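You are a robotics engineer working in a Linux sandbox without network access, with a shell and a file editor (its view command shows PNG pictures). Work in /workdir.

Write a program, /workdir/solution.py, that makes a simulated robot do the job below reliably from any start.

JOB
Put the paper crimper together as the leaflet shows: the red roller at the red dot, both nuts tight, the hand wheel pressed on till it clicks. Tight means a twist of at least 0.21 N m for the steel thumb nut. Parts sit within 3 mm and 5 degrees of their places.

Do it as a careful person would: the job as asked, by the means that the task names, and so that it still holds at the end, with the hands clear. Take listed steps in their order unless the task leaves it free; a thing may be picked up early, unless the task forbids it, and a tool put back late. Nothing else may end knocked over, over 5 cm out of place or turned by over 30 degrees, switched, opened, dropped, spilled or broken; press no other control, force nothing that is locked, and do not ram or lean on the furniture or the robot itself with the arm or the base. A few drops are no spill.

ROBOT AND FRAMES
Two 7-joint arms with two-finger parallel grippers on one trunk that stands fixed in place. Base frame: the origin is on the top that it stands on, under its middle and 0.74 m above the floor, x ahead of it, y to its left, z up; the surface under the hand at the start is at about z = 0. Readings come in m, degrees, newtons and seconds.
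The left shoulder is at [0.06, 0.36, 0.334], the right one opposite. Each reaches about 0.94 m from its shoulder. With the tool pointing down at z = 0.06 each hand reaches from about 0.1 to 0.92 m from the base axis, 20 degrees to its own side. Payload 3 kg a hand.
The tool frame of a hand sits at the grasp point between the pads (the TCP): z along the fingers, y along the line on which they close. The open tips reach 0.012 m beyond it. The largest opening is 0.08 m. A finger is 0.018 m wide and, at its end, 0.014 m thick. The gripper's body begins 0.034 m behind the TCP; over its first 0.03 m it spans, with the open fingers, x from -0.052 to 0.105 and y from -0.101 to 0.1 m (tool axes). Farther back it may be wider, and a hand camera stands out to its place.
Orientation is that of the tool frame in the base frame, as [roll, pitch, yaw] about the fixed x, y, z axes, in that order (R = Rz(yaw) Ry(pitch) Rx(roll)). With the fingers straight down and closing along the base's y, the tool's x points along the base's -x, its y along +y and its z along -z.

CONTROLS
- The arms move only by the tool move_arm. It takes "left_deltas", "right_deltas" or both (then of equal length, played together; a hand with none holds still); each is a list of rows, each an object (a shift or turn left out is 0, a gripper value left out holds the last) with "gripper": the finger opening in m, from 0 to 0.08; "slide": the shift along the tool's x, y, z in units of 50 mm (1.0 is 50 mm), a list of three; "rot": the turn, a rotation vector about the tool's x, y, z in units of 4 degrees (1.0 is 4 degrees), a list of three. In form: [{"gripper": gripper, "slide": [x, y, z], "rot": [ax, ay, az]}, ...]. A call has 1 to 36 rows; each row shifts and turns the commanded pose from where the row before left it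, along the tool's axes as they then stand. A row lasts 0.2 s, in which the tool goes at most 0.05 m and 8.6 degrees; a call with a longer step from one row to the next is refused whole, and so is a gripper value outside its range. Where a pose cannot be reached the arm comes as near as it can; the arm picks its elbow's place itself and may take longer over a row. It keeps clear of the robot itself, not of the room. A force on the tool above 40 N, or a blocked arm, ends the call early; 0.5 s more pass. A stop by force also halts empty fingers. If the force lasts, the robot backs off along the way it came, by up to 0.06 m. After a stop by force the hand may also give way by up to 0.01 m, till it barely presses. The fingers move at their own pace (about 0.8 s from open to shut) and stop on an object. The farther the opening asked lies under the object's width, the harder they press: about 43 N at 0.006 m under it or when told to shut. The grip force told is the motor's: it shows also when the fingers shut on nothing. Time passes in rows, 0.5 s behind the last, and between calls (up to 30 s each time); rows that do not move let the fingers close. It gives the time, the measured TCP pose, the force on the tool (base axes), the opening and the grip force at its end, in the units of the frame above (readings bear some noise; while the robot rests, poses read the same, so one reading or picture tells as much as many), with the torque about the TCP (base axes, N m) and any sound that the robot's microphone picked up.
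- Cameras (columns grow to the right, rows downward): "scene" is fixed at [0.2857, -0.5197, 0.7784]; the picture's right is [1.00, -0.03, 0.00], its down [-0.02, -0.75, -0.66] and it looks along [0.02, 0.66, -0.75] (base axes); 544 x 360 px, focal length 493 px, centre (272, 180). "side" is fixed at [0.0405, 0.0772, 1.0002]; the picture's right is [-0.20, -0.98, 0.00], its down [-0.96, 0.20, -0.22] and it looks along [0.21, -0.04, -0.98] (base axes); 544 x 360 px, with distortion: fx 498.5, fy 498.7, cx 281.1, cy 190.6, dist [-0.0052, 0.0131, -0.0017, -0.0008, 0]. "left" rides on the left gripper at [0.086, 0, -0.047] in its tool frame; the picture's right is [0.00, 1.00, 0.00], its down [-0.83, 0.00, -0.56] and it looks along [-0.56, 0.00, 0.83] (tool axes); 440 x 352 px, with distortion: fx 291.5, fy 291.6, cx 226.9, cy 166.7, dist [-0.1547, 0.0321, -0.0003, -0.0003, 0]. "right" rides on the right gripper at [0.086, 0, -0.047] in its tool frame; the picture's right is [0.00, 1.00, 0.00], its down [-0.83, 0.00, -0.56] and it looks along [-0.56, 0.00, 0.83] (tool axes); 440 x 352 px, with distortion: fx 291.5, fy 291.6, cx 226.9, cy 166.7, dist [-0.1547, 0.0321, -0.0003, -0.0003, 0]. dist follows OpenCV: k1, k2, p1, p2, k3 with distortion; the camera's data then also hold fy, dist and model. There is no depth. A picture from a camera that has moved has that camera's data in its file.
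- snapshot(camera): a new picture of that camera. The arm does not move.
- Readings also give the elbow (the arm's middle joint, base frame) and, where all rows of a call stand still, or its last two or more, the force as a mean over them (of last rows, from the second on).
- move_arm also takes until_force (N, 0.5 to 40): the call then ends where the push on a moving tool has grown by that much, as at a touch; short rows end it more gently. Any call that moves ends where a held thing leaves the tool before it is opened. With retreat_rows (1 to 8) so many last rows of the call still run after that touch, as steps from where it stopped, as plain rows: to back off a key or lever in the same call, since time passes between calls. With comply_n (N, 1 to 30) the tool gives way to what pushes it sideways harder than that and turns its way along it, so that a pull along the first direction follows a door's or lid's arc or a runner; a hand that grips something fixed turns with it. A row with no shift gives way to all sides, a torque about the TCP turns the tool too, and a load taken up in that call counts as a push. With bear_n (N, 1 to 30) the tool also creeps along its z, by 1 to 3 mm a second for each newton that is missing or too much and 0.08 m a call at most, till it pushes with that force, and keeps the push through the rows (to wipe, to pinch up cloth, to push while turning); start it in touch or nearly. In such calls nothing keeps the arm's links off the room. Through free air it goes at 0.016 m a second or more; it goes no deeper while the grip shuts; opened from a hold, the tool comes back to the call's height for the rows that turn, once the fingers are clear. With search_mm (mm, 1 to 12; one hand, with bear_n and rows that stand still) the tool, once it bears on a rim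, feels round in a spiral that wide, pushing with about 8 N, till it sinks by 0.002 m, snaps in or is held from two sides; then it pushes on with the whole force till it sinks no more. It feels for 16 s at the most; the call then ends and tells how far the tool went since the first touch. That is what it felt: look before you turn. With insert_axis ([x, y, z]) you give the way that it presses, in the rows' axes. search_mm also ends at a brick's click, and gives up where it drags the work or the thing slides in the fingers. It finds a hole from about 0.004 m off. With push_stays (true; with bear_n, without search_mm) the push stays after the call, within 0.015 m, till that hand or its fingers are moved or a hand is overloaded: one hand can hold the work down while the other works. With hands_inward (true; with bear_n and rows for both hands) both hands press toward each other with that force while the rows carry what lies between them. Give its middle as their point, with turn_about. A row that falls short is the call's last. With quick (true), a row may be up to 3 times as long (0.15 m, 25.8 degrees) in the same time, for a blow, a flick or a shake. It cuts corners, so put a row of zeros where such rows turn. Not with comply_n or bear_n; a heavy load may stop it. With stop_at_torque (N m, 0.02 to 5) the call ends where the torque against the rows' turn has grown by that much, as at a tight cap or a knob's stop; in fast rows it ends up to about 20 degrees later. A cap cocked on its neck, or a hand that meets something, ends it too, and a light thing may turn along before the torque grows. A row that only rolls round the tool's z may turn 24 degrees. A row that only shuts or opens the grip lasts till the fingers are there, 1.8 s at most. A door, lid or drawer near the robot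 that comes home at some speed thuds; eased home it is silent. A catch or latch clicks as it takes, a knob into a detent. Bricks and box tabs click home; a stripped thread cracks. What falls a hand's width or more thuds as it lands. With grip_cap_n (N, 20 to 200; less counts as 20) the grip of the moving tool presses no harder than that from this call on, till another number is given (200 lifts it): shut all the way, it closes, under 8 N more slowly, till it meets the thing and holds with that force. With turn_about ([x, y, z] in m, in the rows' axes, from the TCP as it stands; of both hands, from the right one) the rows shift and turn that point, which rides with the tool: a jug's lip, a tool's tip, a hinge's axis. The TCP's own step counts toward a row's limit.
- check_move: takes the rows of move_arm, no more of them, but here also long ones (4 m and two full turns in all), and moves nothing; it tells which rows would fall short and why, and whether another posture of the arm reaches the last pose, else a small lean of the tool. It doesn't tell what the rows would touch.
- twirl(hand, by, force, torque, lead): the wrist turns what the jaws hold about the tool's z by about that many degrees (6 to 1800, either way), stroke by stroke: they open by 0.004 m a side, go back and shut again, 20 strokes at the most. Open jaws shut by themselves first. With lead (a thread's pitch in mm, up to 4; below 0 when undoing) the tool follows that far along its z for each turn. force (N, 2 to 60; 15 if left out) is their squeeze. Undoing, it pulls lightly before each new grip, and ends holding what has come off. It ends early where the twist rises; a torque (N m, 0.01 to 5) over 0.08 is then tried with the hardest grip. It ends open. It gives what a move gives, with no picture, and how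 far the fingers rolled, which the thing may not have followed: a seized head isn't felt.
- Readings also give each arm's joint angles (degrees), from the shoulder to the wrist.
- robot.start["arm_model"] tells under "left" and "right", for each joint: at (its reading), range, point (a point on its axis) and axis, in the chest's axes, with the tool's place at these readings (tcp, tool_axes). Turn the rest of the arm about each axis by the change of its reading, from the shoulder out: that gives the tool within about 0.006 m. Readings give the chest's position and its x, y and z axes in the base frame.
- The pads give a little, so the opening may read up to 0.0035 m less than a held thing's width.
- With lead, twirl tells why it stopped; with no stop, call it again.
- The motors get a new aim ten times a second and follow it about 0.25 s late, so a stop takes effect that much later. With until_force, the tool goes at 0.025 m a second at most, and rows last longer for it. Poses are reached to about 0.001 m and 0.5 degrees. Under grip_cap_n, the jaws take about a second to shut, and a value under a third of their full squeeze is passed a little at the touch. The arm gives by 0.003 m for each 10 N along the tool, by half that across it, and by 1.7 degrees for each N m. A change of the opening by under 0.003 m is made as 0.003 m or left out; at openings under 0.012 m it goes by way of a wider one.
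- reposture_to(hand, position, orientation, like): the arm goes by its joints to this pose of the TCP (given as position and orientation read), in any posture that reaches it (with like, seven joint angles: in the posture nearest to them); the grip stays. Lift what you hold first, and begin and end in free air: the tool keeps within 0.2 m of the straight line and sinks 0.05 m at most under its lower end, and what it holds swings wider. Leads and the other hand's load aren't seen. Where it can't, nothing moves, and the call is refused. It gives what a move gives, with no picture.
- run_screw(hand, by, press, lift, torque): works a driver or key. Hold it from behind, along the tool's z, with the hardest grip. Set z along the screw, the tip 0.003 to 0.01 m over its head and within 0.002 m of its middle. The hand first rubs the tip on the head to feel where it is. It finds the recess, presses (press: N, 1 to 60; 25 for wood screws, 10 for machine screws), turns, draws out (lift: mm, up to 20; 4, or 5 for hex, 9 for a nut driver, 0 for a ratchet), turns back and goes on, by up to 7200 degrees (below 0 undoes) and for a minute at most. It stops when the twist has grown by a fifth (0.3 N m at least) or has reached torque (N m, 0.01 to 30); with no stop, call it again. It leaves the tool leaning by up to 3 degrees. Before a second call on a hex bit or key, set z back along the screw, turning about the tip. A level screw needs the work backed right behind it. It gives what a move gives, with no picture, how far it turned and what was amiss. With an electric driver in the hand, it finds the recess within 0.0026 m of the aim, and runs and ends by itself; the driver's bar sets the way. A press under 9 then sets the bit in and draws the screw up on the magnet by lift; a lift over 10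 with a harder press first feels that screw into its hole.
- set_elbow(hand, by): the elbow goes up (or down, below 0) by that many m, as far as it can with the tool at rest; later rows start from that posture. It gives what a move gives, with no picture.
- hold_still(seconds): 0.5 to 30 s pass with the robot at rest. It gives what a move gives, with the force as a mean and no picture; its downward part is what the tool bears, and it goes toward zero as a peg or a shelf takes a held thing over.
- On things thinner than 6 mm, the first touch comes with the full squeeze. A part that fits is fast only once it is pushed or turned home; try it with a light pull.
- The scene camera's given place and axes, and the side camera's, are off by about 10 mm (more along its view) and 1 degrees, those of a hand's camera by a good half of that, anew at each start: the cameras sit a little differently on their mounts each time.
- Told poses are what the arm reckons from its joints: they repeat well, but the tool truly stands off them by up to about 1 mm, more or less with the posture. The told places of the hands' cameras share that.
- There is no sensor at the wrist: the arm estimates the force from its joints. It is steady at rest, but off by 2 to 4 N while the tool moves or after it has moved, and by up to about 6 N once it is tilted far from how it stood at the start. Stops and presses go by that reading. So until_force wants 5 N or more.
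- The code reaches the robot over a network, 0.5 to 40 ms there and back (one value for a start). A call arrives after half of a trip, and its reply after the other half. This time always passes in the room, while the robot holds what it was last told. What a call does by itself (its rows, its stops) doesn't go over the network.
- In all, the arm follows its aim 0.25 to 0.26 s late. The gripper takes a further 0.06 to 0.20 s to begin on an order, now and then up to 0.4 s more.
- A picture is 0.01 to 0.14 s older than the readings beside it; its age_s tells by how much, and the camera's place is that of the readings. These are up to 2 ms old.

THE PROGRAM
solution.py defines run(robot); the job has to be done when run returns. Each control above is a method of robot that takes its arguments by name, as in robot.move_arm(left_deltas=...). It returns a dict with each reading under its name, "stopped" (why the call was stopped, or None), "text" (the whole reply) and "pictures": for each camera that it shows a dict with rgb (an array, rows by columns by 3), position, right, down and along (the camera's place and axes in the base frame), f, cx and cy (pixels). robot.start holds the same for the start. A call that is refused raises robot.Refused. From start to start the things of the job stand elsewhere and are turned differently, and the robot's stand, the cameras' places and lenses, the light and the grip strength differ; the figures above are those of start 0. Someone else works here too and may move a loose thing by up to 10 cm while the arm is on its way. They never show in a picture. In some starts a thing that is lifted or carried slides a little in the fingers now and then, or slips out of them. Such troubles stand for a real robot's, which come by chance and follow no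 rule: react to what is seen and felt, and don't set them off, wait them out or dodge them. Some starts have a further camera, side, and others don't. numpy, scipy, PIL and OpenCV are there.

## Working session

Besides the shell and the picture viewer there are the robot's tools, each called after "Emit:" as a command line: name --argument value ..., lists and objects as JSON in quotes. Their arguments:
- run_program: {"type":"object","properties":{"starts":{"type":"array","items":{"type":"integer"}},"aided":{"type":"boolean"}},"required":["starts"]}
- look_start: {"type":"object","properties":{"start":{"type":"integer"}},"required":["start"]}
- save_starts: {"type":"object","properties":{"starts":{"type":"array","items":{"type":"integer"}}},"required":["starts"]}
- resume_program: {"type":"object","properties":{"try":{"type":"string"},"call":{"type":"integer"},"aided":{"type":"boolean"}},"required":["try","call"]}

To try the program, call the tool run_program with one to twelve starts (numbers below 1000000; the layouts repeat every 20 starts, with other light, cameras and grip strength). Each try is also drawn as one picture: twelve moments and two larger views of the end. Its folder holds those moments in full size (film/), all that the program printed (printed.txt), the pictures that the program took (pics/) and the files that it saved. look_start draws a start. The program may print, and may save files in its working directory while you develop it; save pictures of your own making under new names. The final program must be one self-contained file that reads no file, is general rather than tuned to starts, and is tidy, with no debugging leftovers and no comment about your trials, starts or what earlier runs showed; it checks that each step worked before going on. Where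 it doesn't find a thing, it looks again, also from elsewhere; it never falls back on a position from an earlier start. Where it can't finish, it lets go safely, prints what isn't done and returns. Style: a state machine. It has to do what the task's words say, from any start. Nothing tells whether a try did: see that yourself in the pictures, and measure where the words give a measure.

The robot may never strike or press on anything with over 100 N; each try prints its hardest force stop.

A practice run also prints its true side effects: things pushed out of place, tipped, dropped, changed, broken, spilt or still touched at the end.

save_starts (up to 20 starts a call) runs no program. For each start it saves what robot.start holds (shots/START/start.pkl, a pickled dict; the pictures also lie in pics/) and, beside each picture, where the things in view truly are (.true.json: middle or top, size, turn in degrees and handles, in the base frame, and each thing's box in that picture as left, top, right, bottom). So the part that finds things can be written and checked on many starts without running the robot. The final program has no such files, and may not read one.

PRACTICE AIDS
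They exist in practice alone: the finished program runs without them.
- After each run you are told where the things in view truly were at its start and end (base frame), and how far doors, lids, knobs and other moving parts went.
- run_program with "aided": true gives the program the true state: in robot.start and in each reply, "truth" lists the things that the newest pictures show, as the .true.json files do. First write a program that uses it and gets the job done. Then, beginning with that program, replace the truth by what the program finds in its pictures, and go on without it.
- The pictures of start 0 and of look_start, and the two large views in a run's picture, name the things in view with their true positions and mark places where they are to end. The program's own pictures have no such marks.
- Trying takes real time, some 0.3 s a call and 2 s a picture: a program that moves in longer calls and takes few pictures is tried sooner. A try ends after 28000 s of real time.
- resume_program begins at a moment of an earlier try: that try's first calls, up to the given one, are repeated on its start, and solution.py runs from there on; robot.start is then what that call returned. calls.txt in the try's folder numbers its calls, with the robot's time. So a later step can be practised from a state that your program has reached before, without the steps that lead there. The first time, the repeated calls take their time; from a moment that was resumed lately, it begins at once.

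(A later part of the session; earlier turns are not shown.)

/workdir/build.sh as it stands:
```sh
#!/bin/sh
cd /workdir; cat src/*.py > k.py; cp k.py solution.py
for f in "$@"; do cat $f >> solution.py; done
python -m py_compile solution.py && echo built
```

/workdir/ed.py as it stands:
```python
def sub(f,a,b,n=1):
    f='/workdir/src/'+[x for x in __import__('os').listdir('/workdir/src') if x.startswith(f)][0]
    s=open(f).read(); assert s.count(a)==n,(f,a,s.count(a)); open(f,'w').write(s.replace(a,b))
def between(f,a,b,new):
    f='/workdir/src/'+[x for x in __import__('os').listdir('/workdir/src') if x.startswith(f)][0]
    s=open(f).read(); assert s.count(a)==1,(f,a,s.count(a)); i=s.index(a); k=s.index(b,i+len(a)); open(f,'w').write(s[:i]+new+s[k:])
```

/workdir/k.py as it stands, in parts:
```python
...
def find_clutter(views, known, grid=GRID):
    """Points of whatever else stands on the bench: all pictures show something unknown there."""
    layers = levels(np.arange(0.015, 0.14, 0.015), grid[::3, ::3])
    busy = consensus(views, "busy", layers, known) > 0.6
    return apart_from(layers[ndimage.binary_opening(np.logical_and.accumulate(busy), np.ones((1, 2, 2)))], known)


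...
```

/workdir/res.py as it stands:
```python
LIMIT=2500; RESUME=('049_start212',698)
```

Emit:
resume_program --try "049_start212" --call 698 --aided true

```text
start 212: the program crashed; ended at 1310 s after 82 calls; force stops 0; side effects: none; picture: runs/050_start212/film.png
truly, at the start (base frame, m): brass bush middle [0.36, 0.277, 0.008], turned 10.0 degrees; brass bush middle [0.283, 0.295, 0.008], turned -128.0 degrees; spacer sleeve middle [0.481, 0.358, 0.066], turned -81.0 degrees; idle roller middle [0.314, 0.119, 0.055], turned -112.0 degrees; brass bush middle [0.387, -0.202, 0.009], turned 3.0 degrees; brass bush middle [0.31, -0.108, 0.008], turned -100.0 degrees; spacer sleeve middle [0.486, -0.196, 0.066], turned -81.0 degrees; drive roller middle [0.496, -0.049, 0.062], turned -118.0 degrees; bearing plate middle [0.198, 0.031, 0.005], turned -103.0 degrees; steel thumb nut middle [0.317, 0.172, 0.009], turned -74.0 degrees; steel thumb nut middle [0.323, -0.178, 0.009], turned 8.0 degrees; hand wheel middle [0.484, 0.158, 0.014], turned -157.0 degrees; parts block middle [0.455, 0.322, 0.022], turned -81.0 degrees; paper crimper leaflet middle [0.645, -0.001, 0.133], turned -89.0 degrees; parts block middle [0.451, -0.171, 0.022], turned -81.0 degrees; heart tile middle [0.378, -0.283, 0.013], turned -86.0 degrees
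truly, at the end (base frame, m): brass bush middle [0.408, 0.091, 0.019], turned 19.0 degrees; brass bush middle [0.408, 0.059, 0.109], turned 55.0 degrees; spacer sleeve middle [0.408, 0.141, 0.058], turned -50.0 degrees; idle roller middle [0.407, 0.091, 0.062], turned 139.0 degrees; brass bush middle [0.419, -0.365, 0.009], turned 109.0 degrees; brass bush middle [0.408, 0.059, 0.019], turned 8.0 degrees; spacer sleeve middle [0.408, 0.009, 0.058], turned 150.0 degrees; drive roller middle [0.408, 0.059, 0.069], turned -118.0 degrees; bearing plate middle [0.409, 0.075, 0.103], turned -90.0 degrees; steel thumb nut middle [0.315, 0.174, 0.009], turned -80.0 degrees; steel thumb nut middle [0.323, -0.178, 0.009], turned 8.0 degrees; hand wheel middle [0.484, 0.158, 0.014], turned -157.0 degrees; letter s tile middle [0.443, -0.34, 0.013], turned -93.0 degrees; heart tile middle [0.362, -0.299, 0.013], turned -86.0 degrees; letter n tile middle [0.372, -0.347, 0.013], turned -100.0 degrees; brass thumb nut middle [0.508, -0.33, 0.009], turned 90.0 degrees
choose: no bush is found
choose: no bush is found
Traceback (most recent call last):
  File "solution.py", line 2590, in run
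    j.run()
    ~~~~~^^
  File "solution.py", line 2078, in run
    state = state()
  File "solution.py", line 2547, in g
    p=self.plan; yp=lambda s:f"yaw{bearing(np.cross(Z,s.tool.R[:,1])*-1):.0f} pit{math.degrees(math.asin(np.clip(-s.tool.R[2,0],-1,1))):.0f} o{s.opening*1e3:.0f} c{s.cost:.1f}"
      ^^^^^^^^^
  File "solution.py", line 2088, in plan
    return self.errand.plan
           ^^^^^^^^^^^^^^^^
AttributeError: 'NoneType' object has no attribute 'plan'
```

View /workdir/v/top.png

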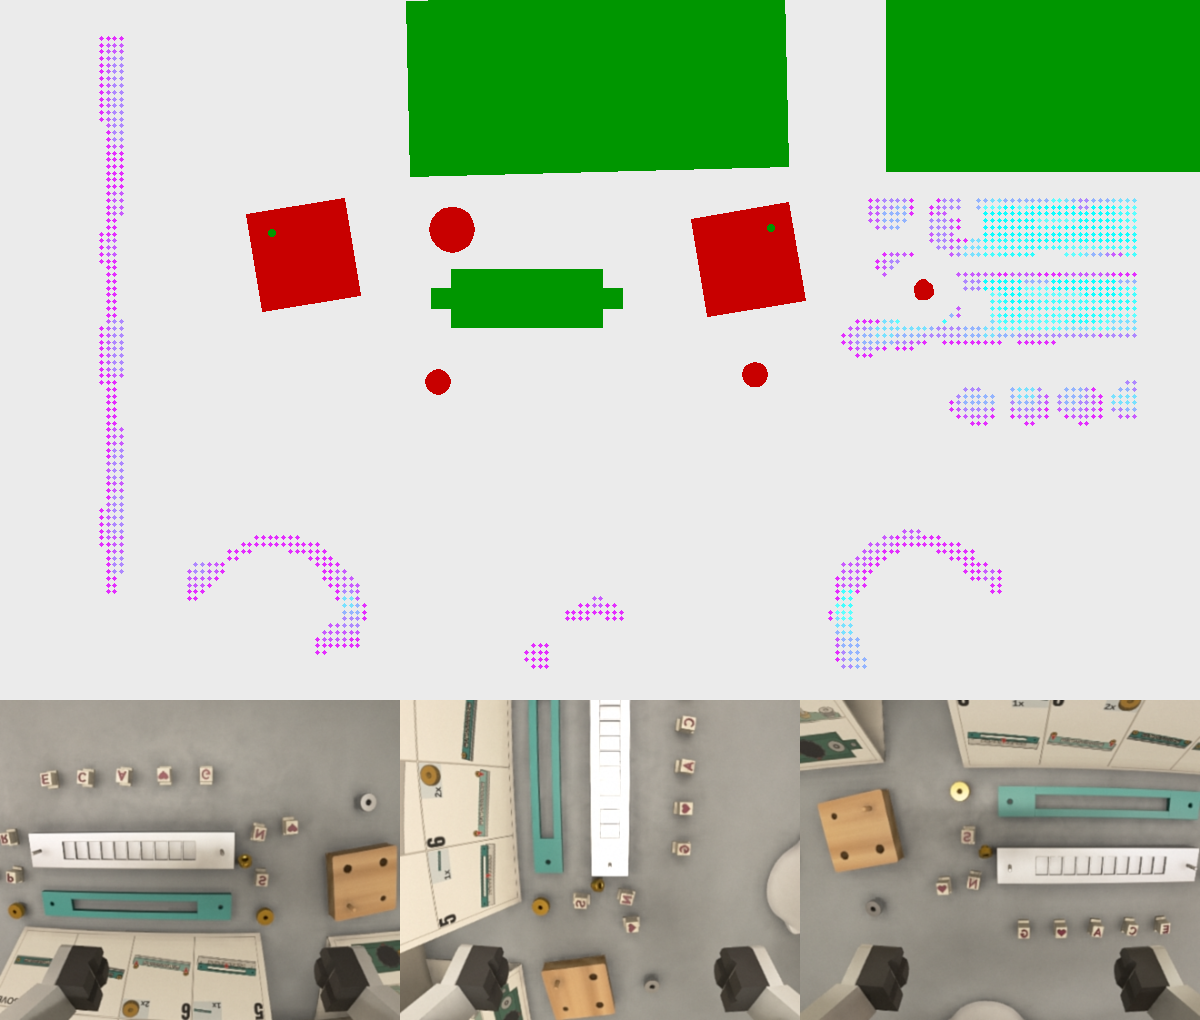

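View /workdir/v/top.png

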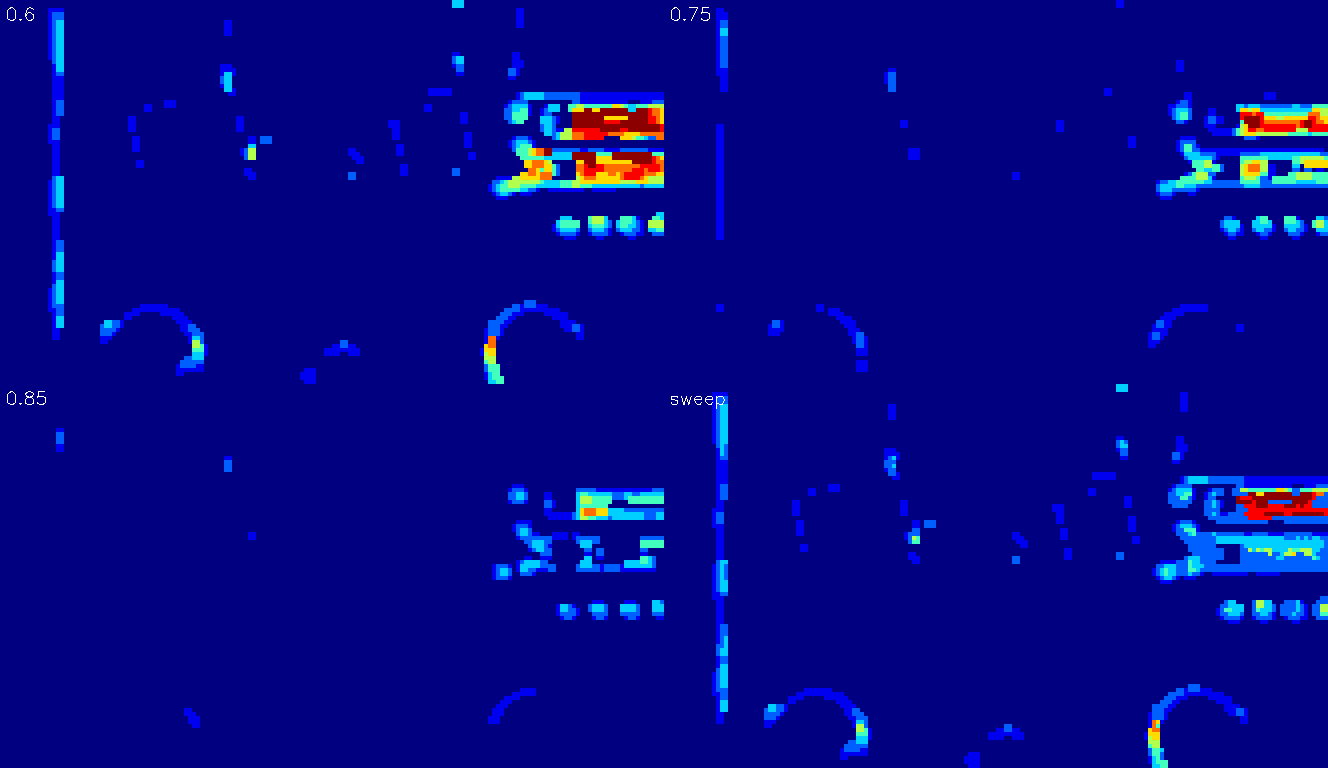

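```bash
cd /workdir && cat > e1.py <<'E'
from ed import *
sub('25','''    """Points of whatever else stands on the bench: all pictures show something unknown there."""
''','''    """Points of whatever else stands on the bench: most pictures show something unknown there; high up, nearly all."""
''')
sub('25','''layers, known) > 0.6
''','''layers, known) > np.clip(0.5 + layers[..., 2] / 0.15, 0.6, 0.8)
''')
E
python e1.py && ./build.sh dev.py res.py && cat src/40_kin.py | sed -n 1,50p
```

```text
built


# ---------------------------------------------------------------- the arms

# Balls that cover an arm, as (along the link, along its joint's axis, 0, radius):
# three behind the tool, seven back from the wrist, three at the elbow, eight from the shoulder.
LINKS = MM * np.array([(-160, 0, 0, 50), (-200, 0, 0, 50), (-250, 0, 0, 50),
                       (0, 0, 0, 55), (0, -75, 0, 58), (-60, -85, 0, 42), (-120, -75, 0, 45), (-180, -35, 0, 55),
                       (-250, 0, 0, 62), (-320, 0, 0, 62), (0, -55, 0, 62), (0, 0, 0, 62), (0, 55, 0, 62),
                       (100, 0, 0, 64), (170, 0, 0, 64), (240, 0, 0, 64), (0, -65, 0, 68), (0, 65, 0, 68),
                       (-100, 0, 0, 75), (-200, 0, 0, 70), (-300, 0, 0, 85)])


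class Chain:
    """The joints of one arm: where its links are, and which angles reach a pose."""

    def __init__(self, model, chest):
        self.rest = np.array(model["at"], float)
        self.low, self.high = np.array(model["range"], float).T
        self.middle = (self.low + self.high) / 2
        self.points = chest.place(model["point"])
        self.axes = unit(np.array(model["axis"], float) @ chest.R.T)
        self.tool = Pose(chest.place(model["tcp"]),
                         Rotation.from_matrix(chest.R @ np.array(model["tool_axes"]).T).as_matrix())
        self.lines = np.dstack([np.c_[self.points, np.ones(7)], np.c_[self.axes, np.zeros(7)]])
        self.twists = np.zeros((7, 4, 4))
        self.twists[:, :3] = np.dstack([np.cross(np.eye(3), self.axes[:, None]), np.cross(self.points, self.axes)])

    def forward(self, q):
        """The tool's pose, with a point on each joint's axis and that axis."""
        angles = np.radians(q - self.rest)[:, None, None]
        turns = np.eye(4) + np.sin(angles) * self.twists + (1 - np.cos(angles)) * (self.twists @ self.twists)
        frames = np.array(list(itertools.accumulate(turns, np.matmul)))[:, :3]
        lines = frames @ self.lines
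        return Pose(frames[-1, :, 3], frames[-1, :, :3]) @ self.tool, lines[..., 0], lines[..., 1]

    def reach(self, q, goal, free=slice(None)):
        """The least change of the free joints that brings the tool to goal, or None."""
        q = np.array(q, float)
        for _ in range(12):
            tool, points, axes = self.forward(q)
            error = np.concatenate([goal.p - tool.p, rotvec_of(goal.R @ tool.R.T)])
            if np.abs(error).max() < 3e-4:
                return q
            (a, b, c), (x, y, z) = axes.T, (tool.p - points).T
            J = np.array([b * z - c * y, c * x - a * z, a * y - b * x, a, b, c])[:, free]
            step = np.degrees(J.T @ np.linalg.solve(J @ J.T + 1e-4 * np.eye(6), error))
            q[free] += step * min(1.0, 25.0 / np.abs(step).max())
        return None
```

Emit:
resume_program --try "049_start212" --call 698 --aided true

```text
start 212: the program ran to its end; ended at 1508 s after 224 calls; force stops 0; side effects: none; picture: runs/051_start212/film.png
truly, at the start (base frame, m): brass bush middle [0.36, 0.277, 0.008], turned 10.0 degrees; brass bush middle [0.283, 0.295, 0.008], turned -128.0 degrees; spacer sleeve middle [0.481, 0.358, 0.066], turned -81.0 degrees; idle roller middle [0.314, 0.119, 0.055], turned -112.0 degrees; brass bush middle [0.387, -0.202, 0.009], turned 3.0 degrees; brass bush middle [0.31, -0.108, 0.008], turned -100.0 degrees; spacer sleeve middle [0.486, -0.196, 0.066], turned -81.0 degrees; drive roller middle [0.496, -0.049, 0.062], turned -118.0 degrees; bearing plate middle [0.198, 0.031, 0.005], turned -103.0 degrees; steel thumb nut middle [0.317, 0.172, 0.009], turned -74.0 degrees; steel thumb nut middle [0.323, -0.178, 0.009], turned 8.0 degrees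; hand wheel middle [0.484, 0.158, 0.014], turned -157.0 degrees; parts block middle [0.455, 0.322, 0.022], turned -81.0 degrees; paper crimper leaflet middle [0.645, -0.001, 0.133], turned -89.0 degrees; parts block middle [0.451, -0.171, 0.022], turned -81.0 degrees; heart tile middle [0.378, -0.283, 0.013], turned -86.0 degrees
truly, at the end (base frame, m): brass bush middle [0.408, 0.059, 0.109], turned 55.0 degrees; spacer sleeve middle [0.408, 0.141, 0.058], turned -50.0 degrees; idle roller middle [0.407, 0.091, 0.062], turned 139.0 degrees; brass bush middle [0.419, -0.365, 0.009], turned 109.0 degrees; spacer sleeve middle [0.408, 0.009, 0.058], turned 150.0 degrees; drive roller middle [0.408, 0.059, 0.069], turned -118.0 degrees; bearing plate middle [0.409, 0.075, 0.103], turned -90.0 degrees; steel thumb nut middle [0.315, 0.174, 0.009], turned -80.0 degrees; steel thumb nut middle [0.323, -0.178, 0.009], turned 8.0 degrees; hand wheel middle [0.484, 0.158, 0.014], turned -157.0 degrees
choose: no bush is found
choose: no bush is found
choose: there is no way to bring the upper bush to its place
choose: there is no way to bring the upper bush to its place
choose: there is no way to bring the upper bush to its place
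choose: there is no way to bring the upper bush to its place
choose: there is no way to bring the upper bush to its place
choose: there is no way to bring the upper bush to its place
choose: there is no way to bring the upper bush to its place
Not done: upper bush, thumb nut, thumb nut, hand wheel.
```

```bash
cd /workdir && cat > e1.py <<'E'
from ed import *
sub('25','''np.clip(0.5 + layers[..., 2] / 0.15, 0.6, 0.8)''','''np.where(layers[..., 2] < 0.02, 0.6, 0.8)''')
E
python e1.py && ./build.sh dev.py res.py
```

```text
built
```

Emit:
resume_program --try "049_start212" --call 698 --aided true

```text
start 212: the program ran to its end; ended at 1508 s after 224 calls; force stops 0; side effects: none; picture: runs/052_start212/film.png
truly, at the start (base frame, m): brass bush middle [0.36, 0.277, 0.008], turned 10.0 degrees; brass bush middle [0.283, 0.295, 0.008], turned -128.0 degrees; spacer sleeve middle [0.481, 0.358, 0.066], turned -81.0 degrees; idle roller middle [0.314, 0.119, 0.055], turned -112.0 degrees; brass bush middle [0.387, -0.202, 0.009], turned 3.0 degrees; brass bush middle [0.31, -0.108, 0.008], turned -100.0 degrees; spacer sleeve middle [0.486, -0.196, 0.066], turned -81.0 degrees; drive roller middle [0.496, -0.049, 0.062], turned -118.0 degrees; bearing plate middle [0.198, 0.031, 0.005], turned -103.0 degrees; steel thumb nut middle [0.317, 0.172, 0.009], turned -74.0 degrees; steel thumb nut middle [0.323, -0.178, 0.009], turned 8.0 degrees; hand wheel middle [0.484, 0.158, 0.014], turned -157.0 degrees; parts block middle [0.455, 0.322, 0.022], turned -81.0 degrees; paper crimper leaflet middle [0.645, -0.001, 0.133], turned -89.0 degrees; parts block middle [0.451, -0.171, 0.022], turned -81.0 degrees; heart tile middle [0.378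, -0.283, 0.013], turned -86.0 degrees
truly, at the end (base frame, m): brass bush middle [0.408, 0.059, 0.109], turned 55.0 degrees; spacer sleeve middle [0.408, 0.141, 0.058], turned -50.0 degrees; idle roller middle [0.407, 0.091, 0.062], turned 139.0 degrees; brass bush middle [0.419, -0.365, 0.009], turned 109.0 degrees; spacer sleeve middle [0.408, 0.009, 0.058], turned 150.0 degrees; drive roller middle [0.408, 0.059, 0.069], turned -118.0 degrees; bearing plate middle [0.409, 0.075, 0.103], turned -90.0 degrees; steel thumb nut middle [0.315, 0.174, 0.009], turned -80.0 degrees; steel thumb nut middle [0.323, -0.178, 0.009], turned 8.0 degrees; hand wheel middle [0.484, 0.158, 0.014], turned -157.0 degrees
choose: no bush is found
choose: no bush is found
choose: there is no way to bring the upper bush to its place
choose: there is no way to bring the upper bush to its place
choose: there is no way to bring the upper bush to its place
choose: there is no way to bring the upper bush to its place
choose: there is no way to bring the upper bush to its place
choose: there is no way to bring the upper bush to its place
choose: there is no way to bring the upper bush to its place
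Not done: upper bush, thumb nut, thumb nut, hand wheel.
```

```bash
cd /workdir && cat build.sh && wc -l src/* && ls runs | tail -20
```

```text
#!/bin/sh
cd /workdir; cat src/*.py > k.py; cp k.py solution.py
for f in "$@"; do cat $f >> solution.py; done
python -m py_compile solution.py && echo built
   110 src/00_head.py
    35 src/05_dims.py
   147 src/10_view.py
   195 src/15_shapes.py
   147 src/20_fit.py
   323 src/25_find.py
    85 src/40_kin.py
   124 src/45_arm.py
   147 src/50_room.py
   231 src/55_plan.py
    82 src/60_travel.py
   229 src/70_bench.py
   187 src/75_errands.py
   435 src/80_job.py
  2477 total
047_start71
047_start86
047_start90
047_start95
048_start95
049_start200
049_start201
049_start202
049_start203
049_start206
049_start209
049_start212
049_start213
049_start214
049_start216
049_start217
049_start219
050_start212
051_start212
052_start212
```

```bash
cd /workdir && cat src/00_head.py src/05_dims.py src/80_job.py
```

```text
"""Assembles the paper crimper that the leaflet shows."""

import itertools
import math
from dataclasses import dataclass, replace
from functools import cache, cached_property, reduce

import cv2
import numpy as np
from scipy import ndimage
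from scipy.spatial import cKDTree
from scipy.spatial.distance import cdist
from scipy.spatial.transform import Rotation

MM = 0.001
X, Y, Z = np.eye(3)
DOWN = np.diag([-1.0, 1.0, -1.0])


def unit(v):
    return v / np.maximum(np.linalg.norm(v, axis=-1, keepdims=True), 1e-12)


def turn(rotvec):
    """The rotation matrix of a rotation vector in radians."""
    return cv2.Rodrigues(np.asarray(rotvec, float))[0]


def about(axis, degrees):
    return turn(np.asarray(axis) * math.radians(degrees))


def rotvec_of(R):
    cosine = (R.trace() - 1) / 2
    if cosine < -0.9:
        return Rotation.from_matrix(R).as_rotvec()
    skew = np.array([R[2, 1] - R[1, 2], R[0, 2] - R[2, 0], R[1, 0] - R[0, 1]]) / 2
    sine = math.hypot(*skew)
    return skew * (math.atan2(sine, cosine) / max(sine, 1e-12))


def heading(degrees):
    return np.array([math.cos(math.radians(degrees)), math.sin(math.radians(degrees)), 0.0])


def bearing(v):
    return math.degrees(math.atan2(v[1], v[0]))


def wrap(degrees):
    return (degrees + 180.0) % 360.0 - 180.0


def roll_pitch_yaw(R):
    yaw = bearing(R[:, 0])
    rest = about(Z, -yaw) @ R
    return [bearing((rest[1, 1], -rest[1, 2])), bearing((rest[0, 0], -rest[2, 0])), yaw]


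def angle_between(a, b):
    return math.degrees(math.acos(np.clip(unit(a) @ unit(b), -1.0, 1.0)))


def swing(a, b):
    """The shortest rotation that takes direction a to direction b."""
    return about(unit(np.cross(a, b)), angle_between(a, b))


def flat(v):
    """The distance in the table's plane."""
    return math.hypot(v[0], v[1])


def tool_axes(yaw, pitch=0.0):
    """Fingers down, the camera looking toward yaw; pitch raises its gaze."""
    return about(Z, yaw) @ about(Y, -pitch) @ DOWN


@dataclass
class Pose:
    p: np.ndarray
    R: np.ndarray

    def __matmul__(self, other):
        return Pose(self.p + self.R @ other.p, self.R @ other.R)

    def inverse(self):
        return Pose(-self.R.T @ self.p, self.R.T)

    def place(self, points):
        return self.p + np.asarray(points) @ self.R.T

    def local(self, points):
        return (np.asarray(points) - self.p) @ self.R

    def shifted(self, by):
        return Pose(self.p + by, self.R)

    def toward(self, other, share):
        spin = rotvec_of(self.R.T @ other.R)
        return Pose(self.p + share * (other.p - self.p), self.R @ turn(share * spin))

    def apart(self, other):
        """The distance and the angle in degrees to another pose."""
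        spin = rotvec_of(self.R.T @ other.R)
        return np.linalg.norm(other.p - self.p), math.degrees(np.linalg.norm(spin))

    @property
    def axis(self):
        return self.R[:, 2]


# ---------------------------------------------------------------- settings

AREA = ((0.09, 0.72), (-0.32, 0.54))    # where parts are looked for
WIDE_AREA = ((0.0, 0.72), (-0.6, 0.64))     # and where, if one stays lost
KIT_REACH = 0.33                        # how far to the right of the base its own parts are laid out
NEAREST_WALLS = (0.65, 0.53)            # kept to until the walls have been seen
LEAFLET_LEAN = 36
FAINT = 0.025                           # the brightness step per pixel from which an edge counts
MOUNT_DOUBT = np.array([5 * MM, 5 * MM, 8 * MM, 0.015, 0.015, 0.015])
SUSPECTED, BELIEVED, SURE = 0.24, 0.38, 0.55    # how well the pictures bear a thing out
CAMERA = np.array([0.086, 0.0, -0.047])
ROBOT_GAP = 20 * MM
TRAVEL_LEVEL = 0.175                    # above the finished crimper
OPEN_MIDDLE = np.array([0.38, 0.05, 0.0])
# Where room is short, a swing starts and ends so much higher, and so much nearer to the open middle.
DETOURS = ((0, 0), (0.04, 0), (0, 0.07), (0.04, 0.07), (0, 0.14), (0.09, 0), (0.09, 0.14), (0.15, 0.07), (0.22, 0.14))
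SWIVELS = (0, 15, -15, 30, -30, 50, -50)
STRETCHED, FOLDED = 28, 145             # the bends of an elbow between which it is at ease
AWKWARD = 5.0                           # the cost from which a grasp is better avoided
DEAR = 16.0                             # the cost from which a plan is not used
BUMP = 15                               # N, the push at which a hand that comes down stops
NO_POINTS = np.zeros((0, 3))

# The place, the yaw and the elbow's swivel of a hand that is out of the way.
PARKING = {"left": ((0.36, 0.33, 0.62), -90, 15), "right": ((0.34, -0.42, 0.55), 0, 0)}
# The elbow's swivel, and x, y and yaw of the hand, for the pictures of the whole bench.
ROUNDS = {"left": (25, [(0.34, 0.36, 0), (0.34, 0.17, 0), (0.40, 0.33, -90), (0.46, 0.33, -170), (0.46, 0.15, -170)]),
          "right": (0, [(0.32, -0.15, 0), (0.32, 0.05, 0), (0.32, 0.20, 0), (0.34, 0.17, 90), (0.38, 0.0, 90),
                        (0.38, -0.18, 90), (0.42, -0.12, 180), (0.42, 0.12, 180), (0.38, 0.12, 235)])}
# Further stops of the right hand, for a part that may have rolled far.
FAR_STOPS = [(0.36, -0.24, 0), (0.38, -0.42, 0), (0.40, -0.44, 90), (0.44, -0.40, 180), (0.42, -0.30, 235)]
# The hand's height and pitch on such a round; each new search takes the next of these.
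GAZES = ((0.3, -10), (0.315, -16), (0.33, -22))


# ---------------------------------------------------------------- the job

PATIENCE = 8            # setbacks or detours in a row after which the job is given up
SEATED = 2 * MM         # how far over its seat a part may rest
TOUCH = 7               # N
TIGHT = 0.21            # N m
THREAD = 1.25 * MM      # the pitch of the studs


class Job:
    """A state machine: each state is a method that does one thing and gives the next state."""

    def __init__(self, robot):
        self.troubles = (Setback, robot.Refused, ValueError, cv2.error)
        self.left, self.right = Arm(robot, "left"), Arm(robot, "right")
        self.left.twin, self.right.twin = self.right, self.left
        self.arm = self.right
        self.bench = Bench()
        self.errand = None
        self.suspect = None
        self.held = None
        self.hold = None
        self.setbacks = 0
        self.detours = 0
        self.searches = 0
        self.pulls = 0
        self.firm = 0
        self.doubts = {}

    def run(self):
        state = self.begin
        while state:
            try:
                state = state()
            except self.troubles as trouble:
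                print(f"{state.__name__}: {trouble}")
                self.setbacks += 1
                state = self.recover if self.setbacks <= PATIENCE else self.give_up

    # -- helpers

    @property
    def plan(self):
        return self.errand.plan

    def arms(self):
        """What it costs to use each arm."""
        return {self.arm: 0.0, self.arm.twin: 1.5}

    def park(self, arm):
        if np.abs(arm.q - arm.parked).max() > 3:
            travel(arm, arm.chain.forward(arm.parked)[0], arm.parked, self.bench.around())

    def use(self, arm):
        self.park(arm.twin)
        self.arm = arm

    def make_round(self, arm, stops=None):
        """Pictures of the whole bench, or from the stops that are given."""
        self.use(arm)
        swivel, usual = ROUNDS[arm.name]
        height, pitch = GAZES[self.searches % len(GAZES)]
        poses = [Pose(np.array([x, y, height]), tool_axes(yaw, pitch)) for x, y, yaw in stops or usual]
        travel(arm, poses[0], arm.chain.posture(poses[0], swivel), self.bench.around())
        arm.grip(0.08)
        views = []
        for pose in poses:
            arm.feel(pose, 0.045)
            views.append(arm.look())
        return views

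    def look_closely(self, thing):
        """Pictures of a thing from several sides."""
        stops = viewpoints(self.bench, thing, self.arm)
        if len(stops) < 2 and len(other := viewpoints(self.bench, thing, self.arm.twin)) > len(stops):
            self.use(self.arm.twin)
            stops = other
        views = []
        for stance in stops:
            travel(self.arm, stance.tool, stance.q, self.bench.around())
            descend(self.arm, stance, 0.0)
            views.append(self.arm.look())
        return views

    def sits(self, thing, views):
        """Whether a part shows in its seat: in these pictures, or else in some from near, which are added to them."""
        if seating(thing, views, self.bench.things) > SUSPECTED:
            return True
        views += self.look_closely(thing)
        return seating(thing, views, self.bench.things) > SUSPECTED

    def still_holding(self):
        return abs(self.arm.opening - self.hold.width) < self.hold.play

    def held_now(self):
        """The held part where it is now."""
        if not self.still_holding():
            raise Setback(f"the {self.held.shape.name} is not in the hand")
        self.held.pose = self.arm.tool @ self.hold.pose
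        return self.held

    def tool_for(self, pose):
        """The hand's pose that has the held part at this pose, its foot exactly so even if the hand leans."""
        tool = pose @ self.hold.pose.inverse()
        foot = self.hold.pose.place(-self.held.shape.half * Z)
        return tool.shifted((self.arm.aim.R - self.arm.tool.R) @ foot)

    def let_go(self):
        """Opens the fingers and rises off the part, which is a thing on the bench again."""
        thing, self.held = self.held_now(), None
        self.bench.things.append(thing)
        self.arm.grip(self.plan.put.opening)
        return thing

    def is_down(self):
        """Whether the held part is as low as its seat lets it go, allowing for a slide in the fingers."""
        thing = self.held_now()
        over = thing.pose.p[2] - self.plan.put.thing.p[2] - (SEATED if thing.shape.half < 0.03 else 4 * SEATED)
        if 0 < over < 0.012:
            drop = sag(thing, self.arm.look())
            if drop > 1.5 * MM:
                self.hold.pose = self.hold.pose.shifted(-drop * self.arm.tool.R[2])
                over -= drop
        return over < 0

    def to_nut(self, roll=0.0):
        """Brings the open jaws round the nut that is on its stud."""
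        R = self.plan.put.tool.R
        self.arm.move(Pose(self.plan.thing.pose.p - R @ self.hold.pose.p, R @ about(Z, roll)))

    def twists(self):
        """Turns the nut on in small steps with the hardest grip, and gives the twist after each as felt in letting go.

        The pads carry most on the nut's flats, so the steps sweep over some of these.
        """
        arm = self.arm
        self.to_nut(-35)
        for _ in range(10):
            arm.grip(0.0)
            arm.roll(7, 3.6)
            strained = arm.moment
            arm.grip(self.plan.put.opening)
            yield (strained - arm.moment)[2]

    def clicked(self):
        return any(word in self.arm.heard for word in ("snap", "click"))

    def back_off(self, thing):
        self.arm.rise(max(0.045, thing.top + 0.03 - self.arm.tool.p[2]))

    def fastening(self):
        """The state that follows when the held part stands on its seat."""
        return {NUT: self.screw, WHEEL: self.press}.get(self.errand.seat.shape, self.release)

    # -- finding out

    def begin(self):
        """Gets to know the bench and the cameras."""
        views = self.make_round(self.left) + self.make_round(self.right)
        if not self.bench.learn(views):
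            self.searches += 1
            raise Setback("the crimper's base is not found")
        self.bench.complete(views)
        self.bench.clutter = find_clutter(views, self.bench.things)
        return self.choose

    def survey(self):
        """Looks over the bench again with the arm at work, and with the other if a part is still missing.

        One that stays lost is looked for further out. At last the parts that may have been knocked out are checked.
        """
        self.searches += 1
        bench, views = self.bench, []
        for arm in (self.arm, self.arm.twin):
            views += self.make_round(arm)
            bench.check(views)
            bench.take_in(views)
            bench.complete(views)
            if not any(map(bench.missing, KIT)):
                break
        if self.setbacks > 1 and any(map(bench.missing, KIT)):
            views += self.make_round(self.right, FAR_STOPS)
            bench.clutter = find_clutter(views, bench.things, WIDE_GRID)
            bench.complete(views, WIDE_GRID)
        for thing in bench.shaky():
            if thing.fixed and not self.sits(thing, views):
                bench.unseat(thing)
                bench.complete(views)
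        return self.choose

    def inspect(self):
        """Finds out from near how a doubtful part lies, and whether it is one at all."""
        thing, bench = self.suspect, self.bench
        views = self.look_closely(thing)
        found = find_parts(views, thing.shape, bench.others(thing), 1, thing) if views else [thing]
        if not found or views and found[0].score < (SUSPECTED + BELIEVED) / 2:
            bench.refute([thing])
            raise Setback(f"no {thing.shape.name} shows where one was expected")
        bench.things = [*bench.others(thing), replace(found[0], inspected=True)]
        return self.choose

    def choose(self):
        """Decides which part goes where next."""
        seats = self.bench.open_seats()
        if not seats:
            return self.finish
        if seats[0].shape is DRIVE and not self.bench.dot_seen:
            raise Setback("the red dot is not found")
        parts = self.bench.loose(seats[0].shape)
        if not parts:
            self.bench.refuted.clear()
            raise Setback(f"no {seats[0].shape.name} is found")
        self.errand = next_errand(self.bench, seats, self.arms())
        if self.errand is None:
            self.suspect = first(part for part in parts if not part.inspected)
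            if self.suspect:
                return self.inspect
            self.bench.refute([part for part in parts if part.score < BELIEVED])
            self.left.failed, self.right.failed = [], []
            raise Setback(f"there is no way to bring the {seats[0].label} to its place")
        thing = self.plan.thing
        doubtful = thing.score < (SURE if thing.shape.is_small else BELIEVED + 0.04) or not upright(thing)
        if thing.shape.is_round and doubtful and not thing.inspected:
            self.suspect = thing
            return self.inspect
        self.detours += self.errand.seat is None
        return self.approach if self.detours <= 2 * PATIENCE else self.give_up

    # -- fetching a part

    def approach(self):
        """Brings the open hand over the part, and makes sure that all still lies as it did."""
        arm, thing, pick, bench = self.plan.arm, self.plan.thing, self.plan.pick, self.bench
        self.use(arm)
        travel(arm, pick.tool, pick.q, bench.around())
        arm.grip(pick.opening)
        if gone := bench.check([arm.look()]):
            raise Setback(f"the {gone[0].shape.name} is no longer where it was")
        descend(arm, pick, max(0.045, thing.top + 0.03 - pick.tool.p[2]))
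        view, before = arm.look(), thing.pose
        if gone := bench.check([view]):
            raise Setback(f"the {gone[0].shape.name} is no longer where it was")
        fit([thing], [on_floor(2 * MM)], [view], bench.things)
        distance, angle = before.apart(thing.pose)
        if distance > 3 * MM or angle > 8:
            self.detours += 1
            return self.choose
        change = thing.pose @ before.inverse()
        pick.tool, pick.thing = change @ pick.tool, change @ pick.thing
        return self.grasp

    def grasp(self):
        """Shuts the fingers on the part and lifts it, unless it only needs fastening."""
        arm, thing, pick, hold = self.arm, self.plan.thing, self.plan.pick, self.plan.hold
        arm.move(pick.tool.shifted(max(8 * MM, thing.top + 0.015 - pick.tool.p[2]) * Z), 0.015)
        if arm.feel(pick.tool, 3 * MM, until_force=10) and arm.tool.apart(pick.tool)[0] > 2.5 * MM:
            arm.failed.append(pick.tool)
            raise Setback(f"the fingers met something beside the {thing.shape.name}")
        measured = arm.tool.inverse() @ pick.thing
        arm.grip(0.0)
        if abs(arm.opening - hold.width) > hold.play:
            thing.inspected, thing.score = False, 0.0
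            raise Setback(f"the fingers did not get the {thing.shape.name}")
        # The pads centre the part and square it to themselves; in their plane it stays as it was.
        lean = rotvec_of(measured.R @ hold.pose.R.T)[1]
        place = np.array([measured.p[0], hold.pose.p[1], measured.p[2]])
        self.hold = replace(hold, pose=Pose(place, turn(lean * Y) @ hold.pose.R), width=arm.opening)
        self.held, arm.heard = thing, ""
        self.bench.things.remove(thing)
        if self.errand.seat and self.bench.is_started(thing, self.errand.seat):
            self.plan.put = pick
            return self.fastening()
        arm.rise(0.024)
        return self.carry

    def carry(self):
        """Takes the part to above where it is to go."""
        put = self.plan.put
        travel(self.arm, put.tool, put.q, self.bench.around(), self.hold.pose.place(self.held_now().shape.skin))
        self.held_now()
        return self.insert if self.errand.seat else self.lay

    def lay(self):
        """Sets the part down on the table, or in a hole of a parts block."""
        arm, put = self.arm, self.plan.put
        descend(arm, put, 0.015 if self.held.shape.is_small else 0.01 + SHAFT)
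        arm.feel(self.tool_for(put.thing).shifted(-3 * MM * Z), 2 * MM, until_force=TOUCH - 1)
        thing = self.let_go()
        self.back_off(thing)
        thing.inspected, thing.score = False, 0.0
        if thing.foot < 5 * MM:
            thing.pose = settled(thing.shape, thing.pose).pose
        self.suspect = thing
        return self.inspect

    # -- putting it in its place

    def insert(self):
        """Lowers the part into its seat, and feels round for it where it rests too high."""
        arm, put, seat = self.arm, self.plan.put, self.errand.seat
        part = self.bench.seated(seat)
        self.doubts.pop(seat, None)
        standing = np.vstack([thing.skin for thing in self.bench.things if thing.fixed and thing.shape is not LEAFLET])
        entry = standing[level_gaps(standing, part.skin) < 3 * MM, 2].max() - part.foot - seat.slack * MM
        descend(arm, put, entry + 0.025)
        arm.move(self.tool_for(put.thing).shifted((entry + 0.012) * Z), 0.008)
        goal = self.tool_for(put.thing)
        for reach in (0, 4, 7, 11):
            if reach:
                arm.play([{}, {}], bear_n=10, search_mm=reach, insert_axis=(-arm.tool.R[2]).tolist())
                goal = arm.aim.shifted((put.thing.p - self.held_now().pose.p) * Z)
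            if not reach or not self.is_down():
                arm.feel(goal.shifted(-6 * MM * Z), (2 if entry < 0.04 else 4) * MM, until_force=TOUCH)
            if self.is_down():
                return self.fastening()
        raise Setback(f"the {seat.label} does not go in")

    def screw(self):
        """Runs the nut down its stud till it resists or must be down."""
        arm, nut = self.arm, self.plan.thing
        if self.held:
            self.let_go()
            self.firm = self.pulls = 0
        way = (nut.pose.p - self.bench.seated(self.errand.seat).pose.p)[2]
        turns, stopped = arm.twirl(2.0 if way > THREAD else 1.0, THREAD, 1.4 * TIGHT, self.plan.put.opening)
        nut.pose = nut.pose.shifted(-np.clip(way, 0.0, turns * THREAD) * Z)
        self.to_nut()
        return self.tighten if stopped or way < THREAD else self.screw

    def tighten(self):
        """Pulls at the nut till it has twice stood more than the twist that counts as tight."""
        twists = []
        for twist in self.twists():
            twists.append(twist)
            self.firm += twist > 1.2 * TIGHT
            if self.firm == 2:
                break
        self.pulls += 1
        if self.firm < 2 and self.pulls < PATIENCE:
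            return self.screw if np.mean(twists) < TIGHT / 3 else self.tighten
        if self.firm < 2:
            self.doubts[self.errand.seat] = "a thumb nut slipped in the fingers before it stood the twist asked for"
        self.back_off(self.plan.thing)
        return self.verify

    def press(self):
        """Presses the hand wheel on till it clicks, if need be with the fingertips."""
        arm = self.arm
        for force in (20, 28):
            if not self.clicked():
                arm.feel(arm.aim.shifted(-0.016 * Z), 1.5 * MM, until_force=force)
        thing = self.let_go()
        self.back_off(thing)
        if not self.clicked():
            arm.grip(0.0)
            top = Pose(thing.pose.p + (thing.shape.half + 0.012) * Z, swing(arm.aim.axis, -Z) @ arm.aim.R)
            arm.move(top.shifted(0.01 * Z))
            arm.feel(top.shifted(-0.016 * Z), 1.5 * MM, until_force=33)
            self.back_off(thing)
        if not self.clicked():
            self.doubts[self.errand.seat] = "the hand wheel was pressed hard, but no click was heard"
        return self.verify

    def release(self):
        self.back_off(self.let_go())
        return self.verify

    def verify(self):
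        """Looks whether the part sits in its place."""
        thing, seat, bench = self.plan.thing, self.errand.seat, self.bench
        part, views = bench.seated(seat), [self.arm.look()]
        thing.pose = part.pose
        is_seated = self.sits(thing, views)
        bench.things.remove(thing)
        if not is_seated:
            raise Setback(f"the {seat.label} is not in its place")
        bench.things.append(part)
        bench.look_for_dot(views)
        print(f"{seat.label}: in place")
        self.setbacks = self.detours = 0
        return self.choose

    # -- when something goes wrong, and at the end

    def recover(self):
        """Frees the hand, laying aside what it holds, and has the bench looked at again."""
        arm, bench = self.arm, self.bench
        if self.held and self.still_holding():
            thing, pick = self.held_now(), self.plan.pick
            if flat(arm.tool.p - pick.tool.p) < 0.01 and arm.tool.apart(pick.tool)[1] < 3 and not arm.shuns(pick.tool):
                arm.failed.append(pick.tool)
                self.errand = Errand(replace(self.plan, put=pick))
                return self.lay
            tilt = angle_between(pick.thing.axis, Z) if thing.shape.is_round else 0.0
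            put = first(best_stance(arm, Goals(goals).candidates(self.hold, bench.around()))
                        for goals in (table_goals(bench, thing, [(tilt, 0.0)]), [(pick.thing, 0.0)]))
            if put is None:
                return self.give_up
            self.errand = Errand(replace(self.plan, put=put))
            return self.carry
        self.held = None
        if arm.tool.p[2] < TRAVEL_LEVEL:
            arm.grip(max(arm.opening, self.plan.pick.opening if self.errand else 0.0))
            arm.feel(arm.aim.shifted(0.04 * Z), 5 * MM, until_force=BUMP)
        return self.survey if bench.base else self.begin

    def give_up(self):
        """Sets down what is in the hand, as softly as can be."""
        arm = self.arm
        try:
            if self.held and self.still_holding():
                arm.feel(arm.aim.shifted(-self.held_now().foot * Z), 4 * MM, until_force=TOUCH)
                self.back_off(self.let_go())
        except self.troubles as trouble:
            print(f"give_up: {trouble}")
        return self.finish

    def finish(self):
        """Takes the hands away and tells how the job stands."""
        for arm in (self.arm, self.arm.twin):
            try:
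                self.park(arm)
            except self.troubles as trouble:
                print(f"finish: {trouble}")
        missing = [seat.label for seat in SEATS if not (self.bench.base and self.bench.occupant(seat))]
        print(f"Not done: {', '.join(missing)}." if missing else "The crimper is put together.")
        for doubt in self.doubts.values():
            print(f"Not confirmed: {doubt}.")
        return None


def run(robot):
    Job(robot).run()
```

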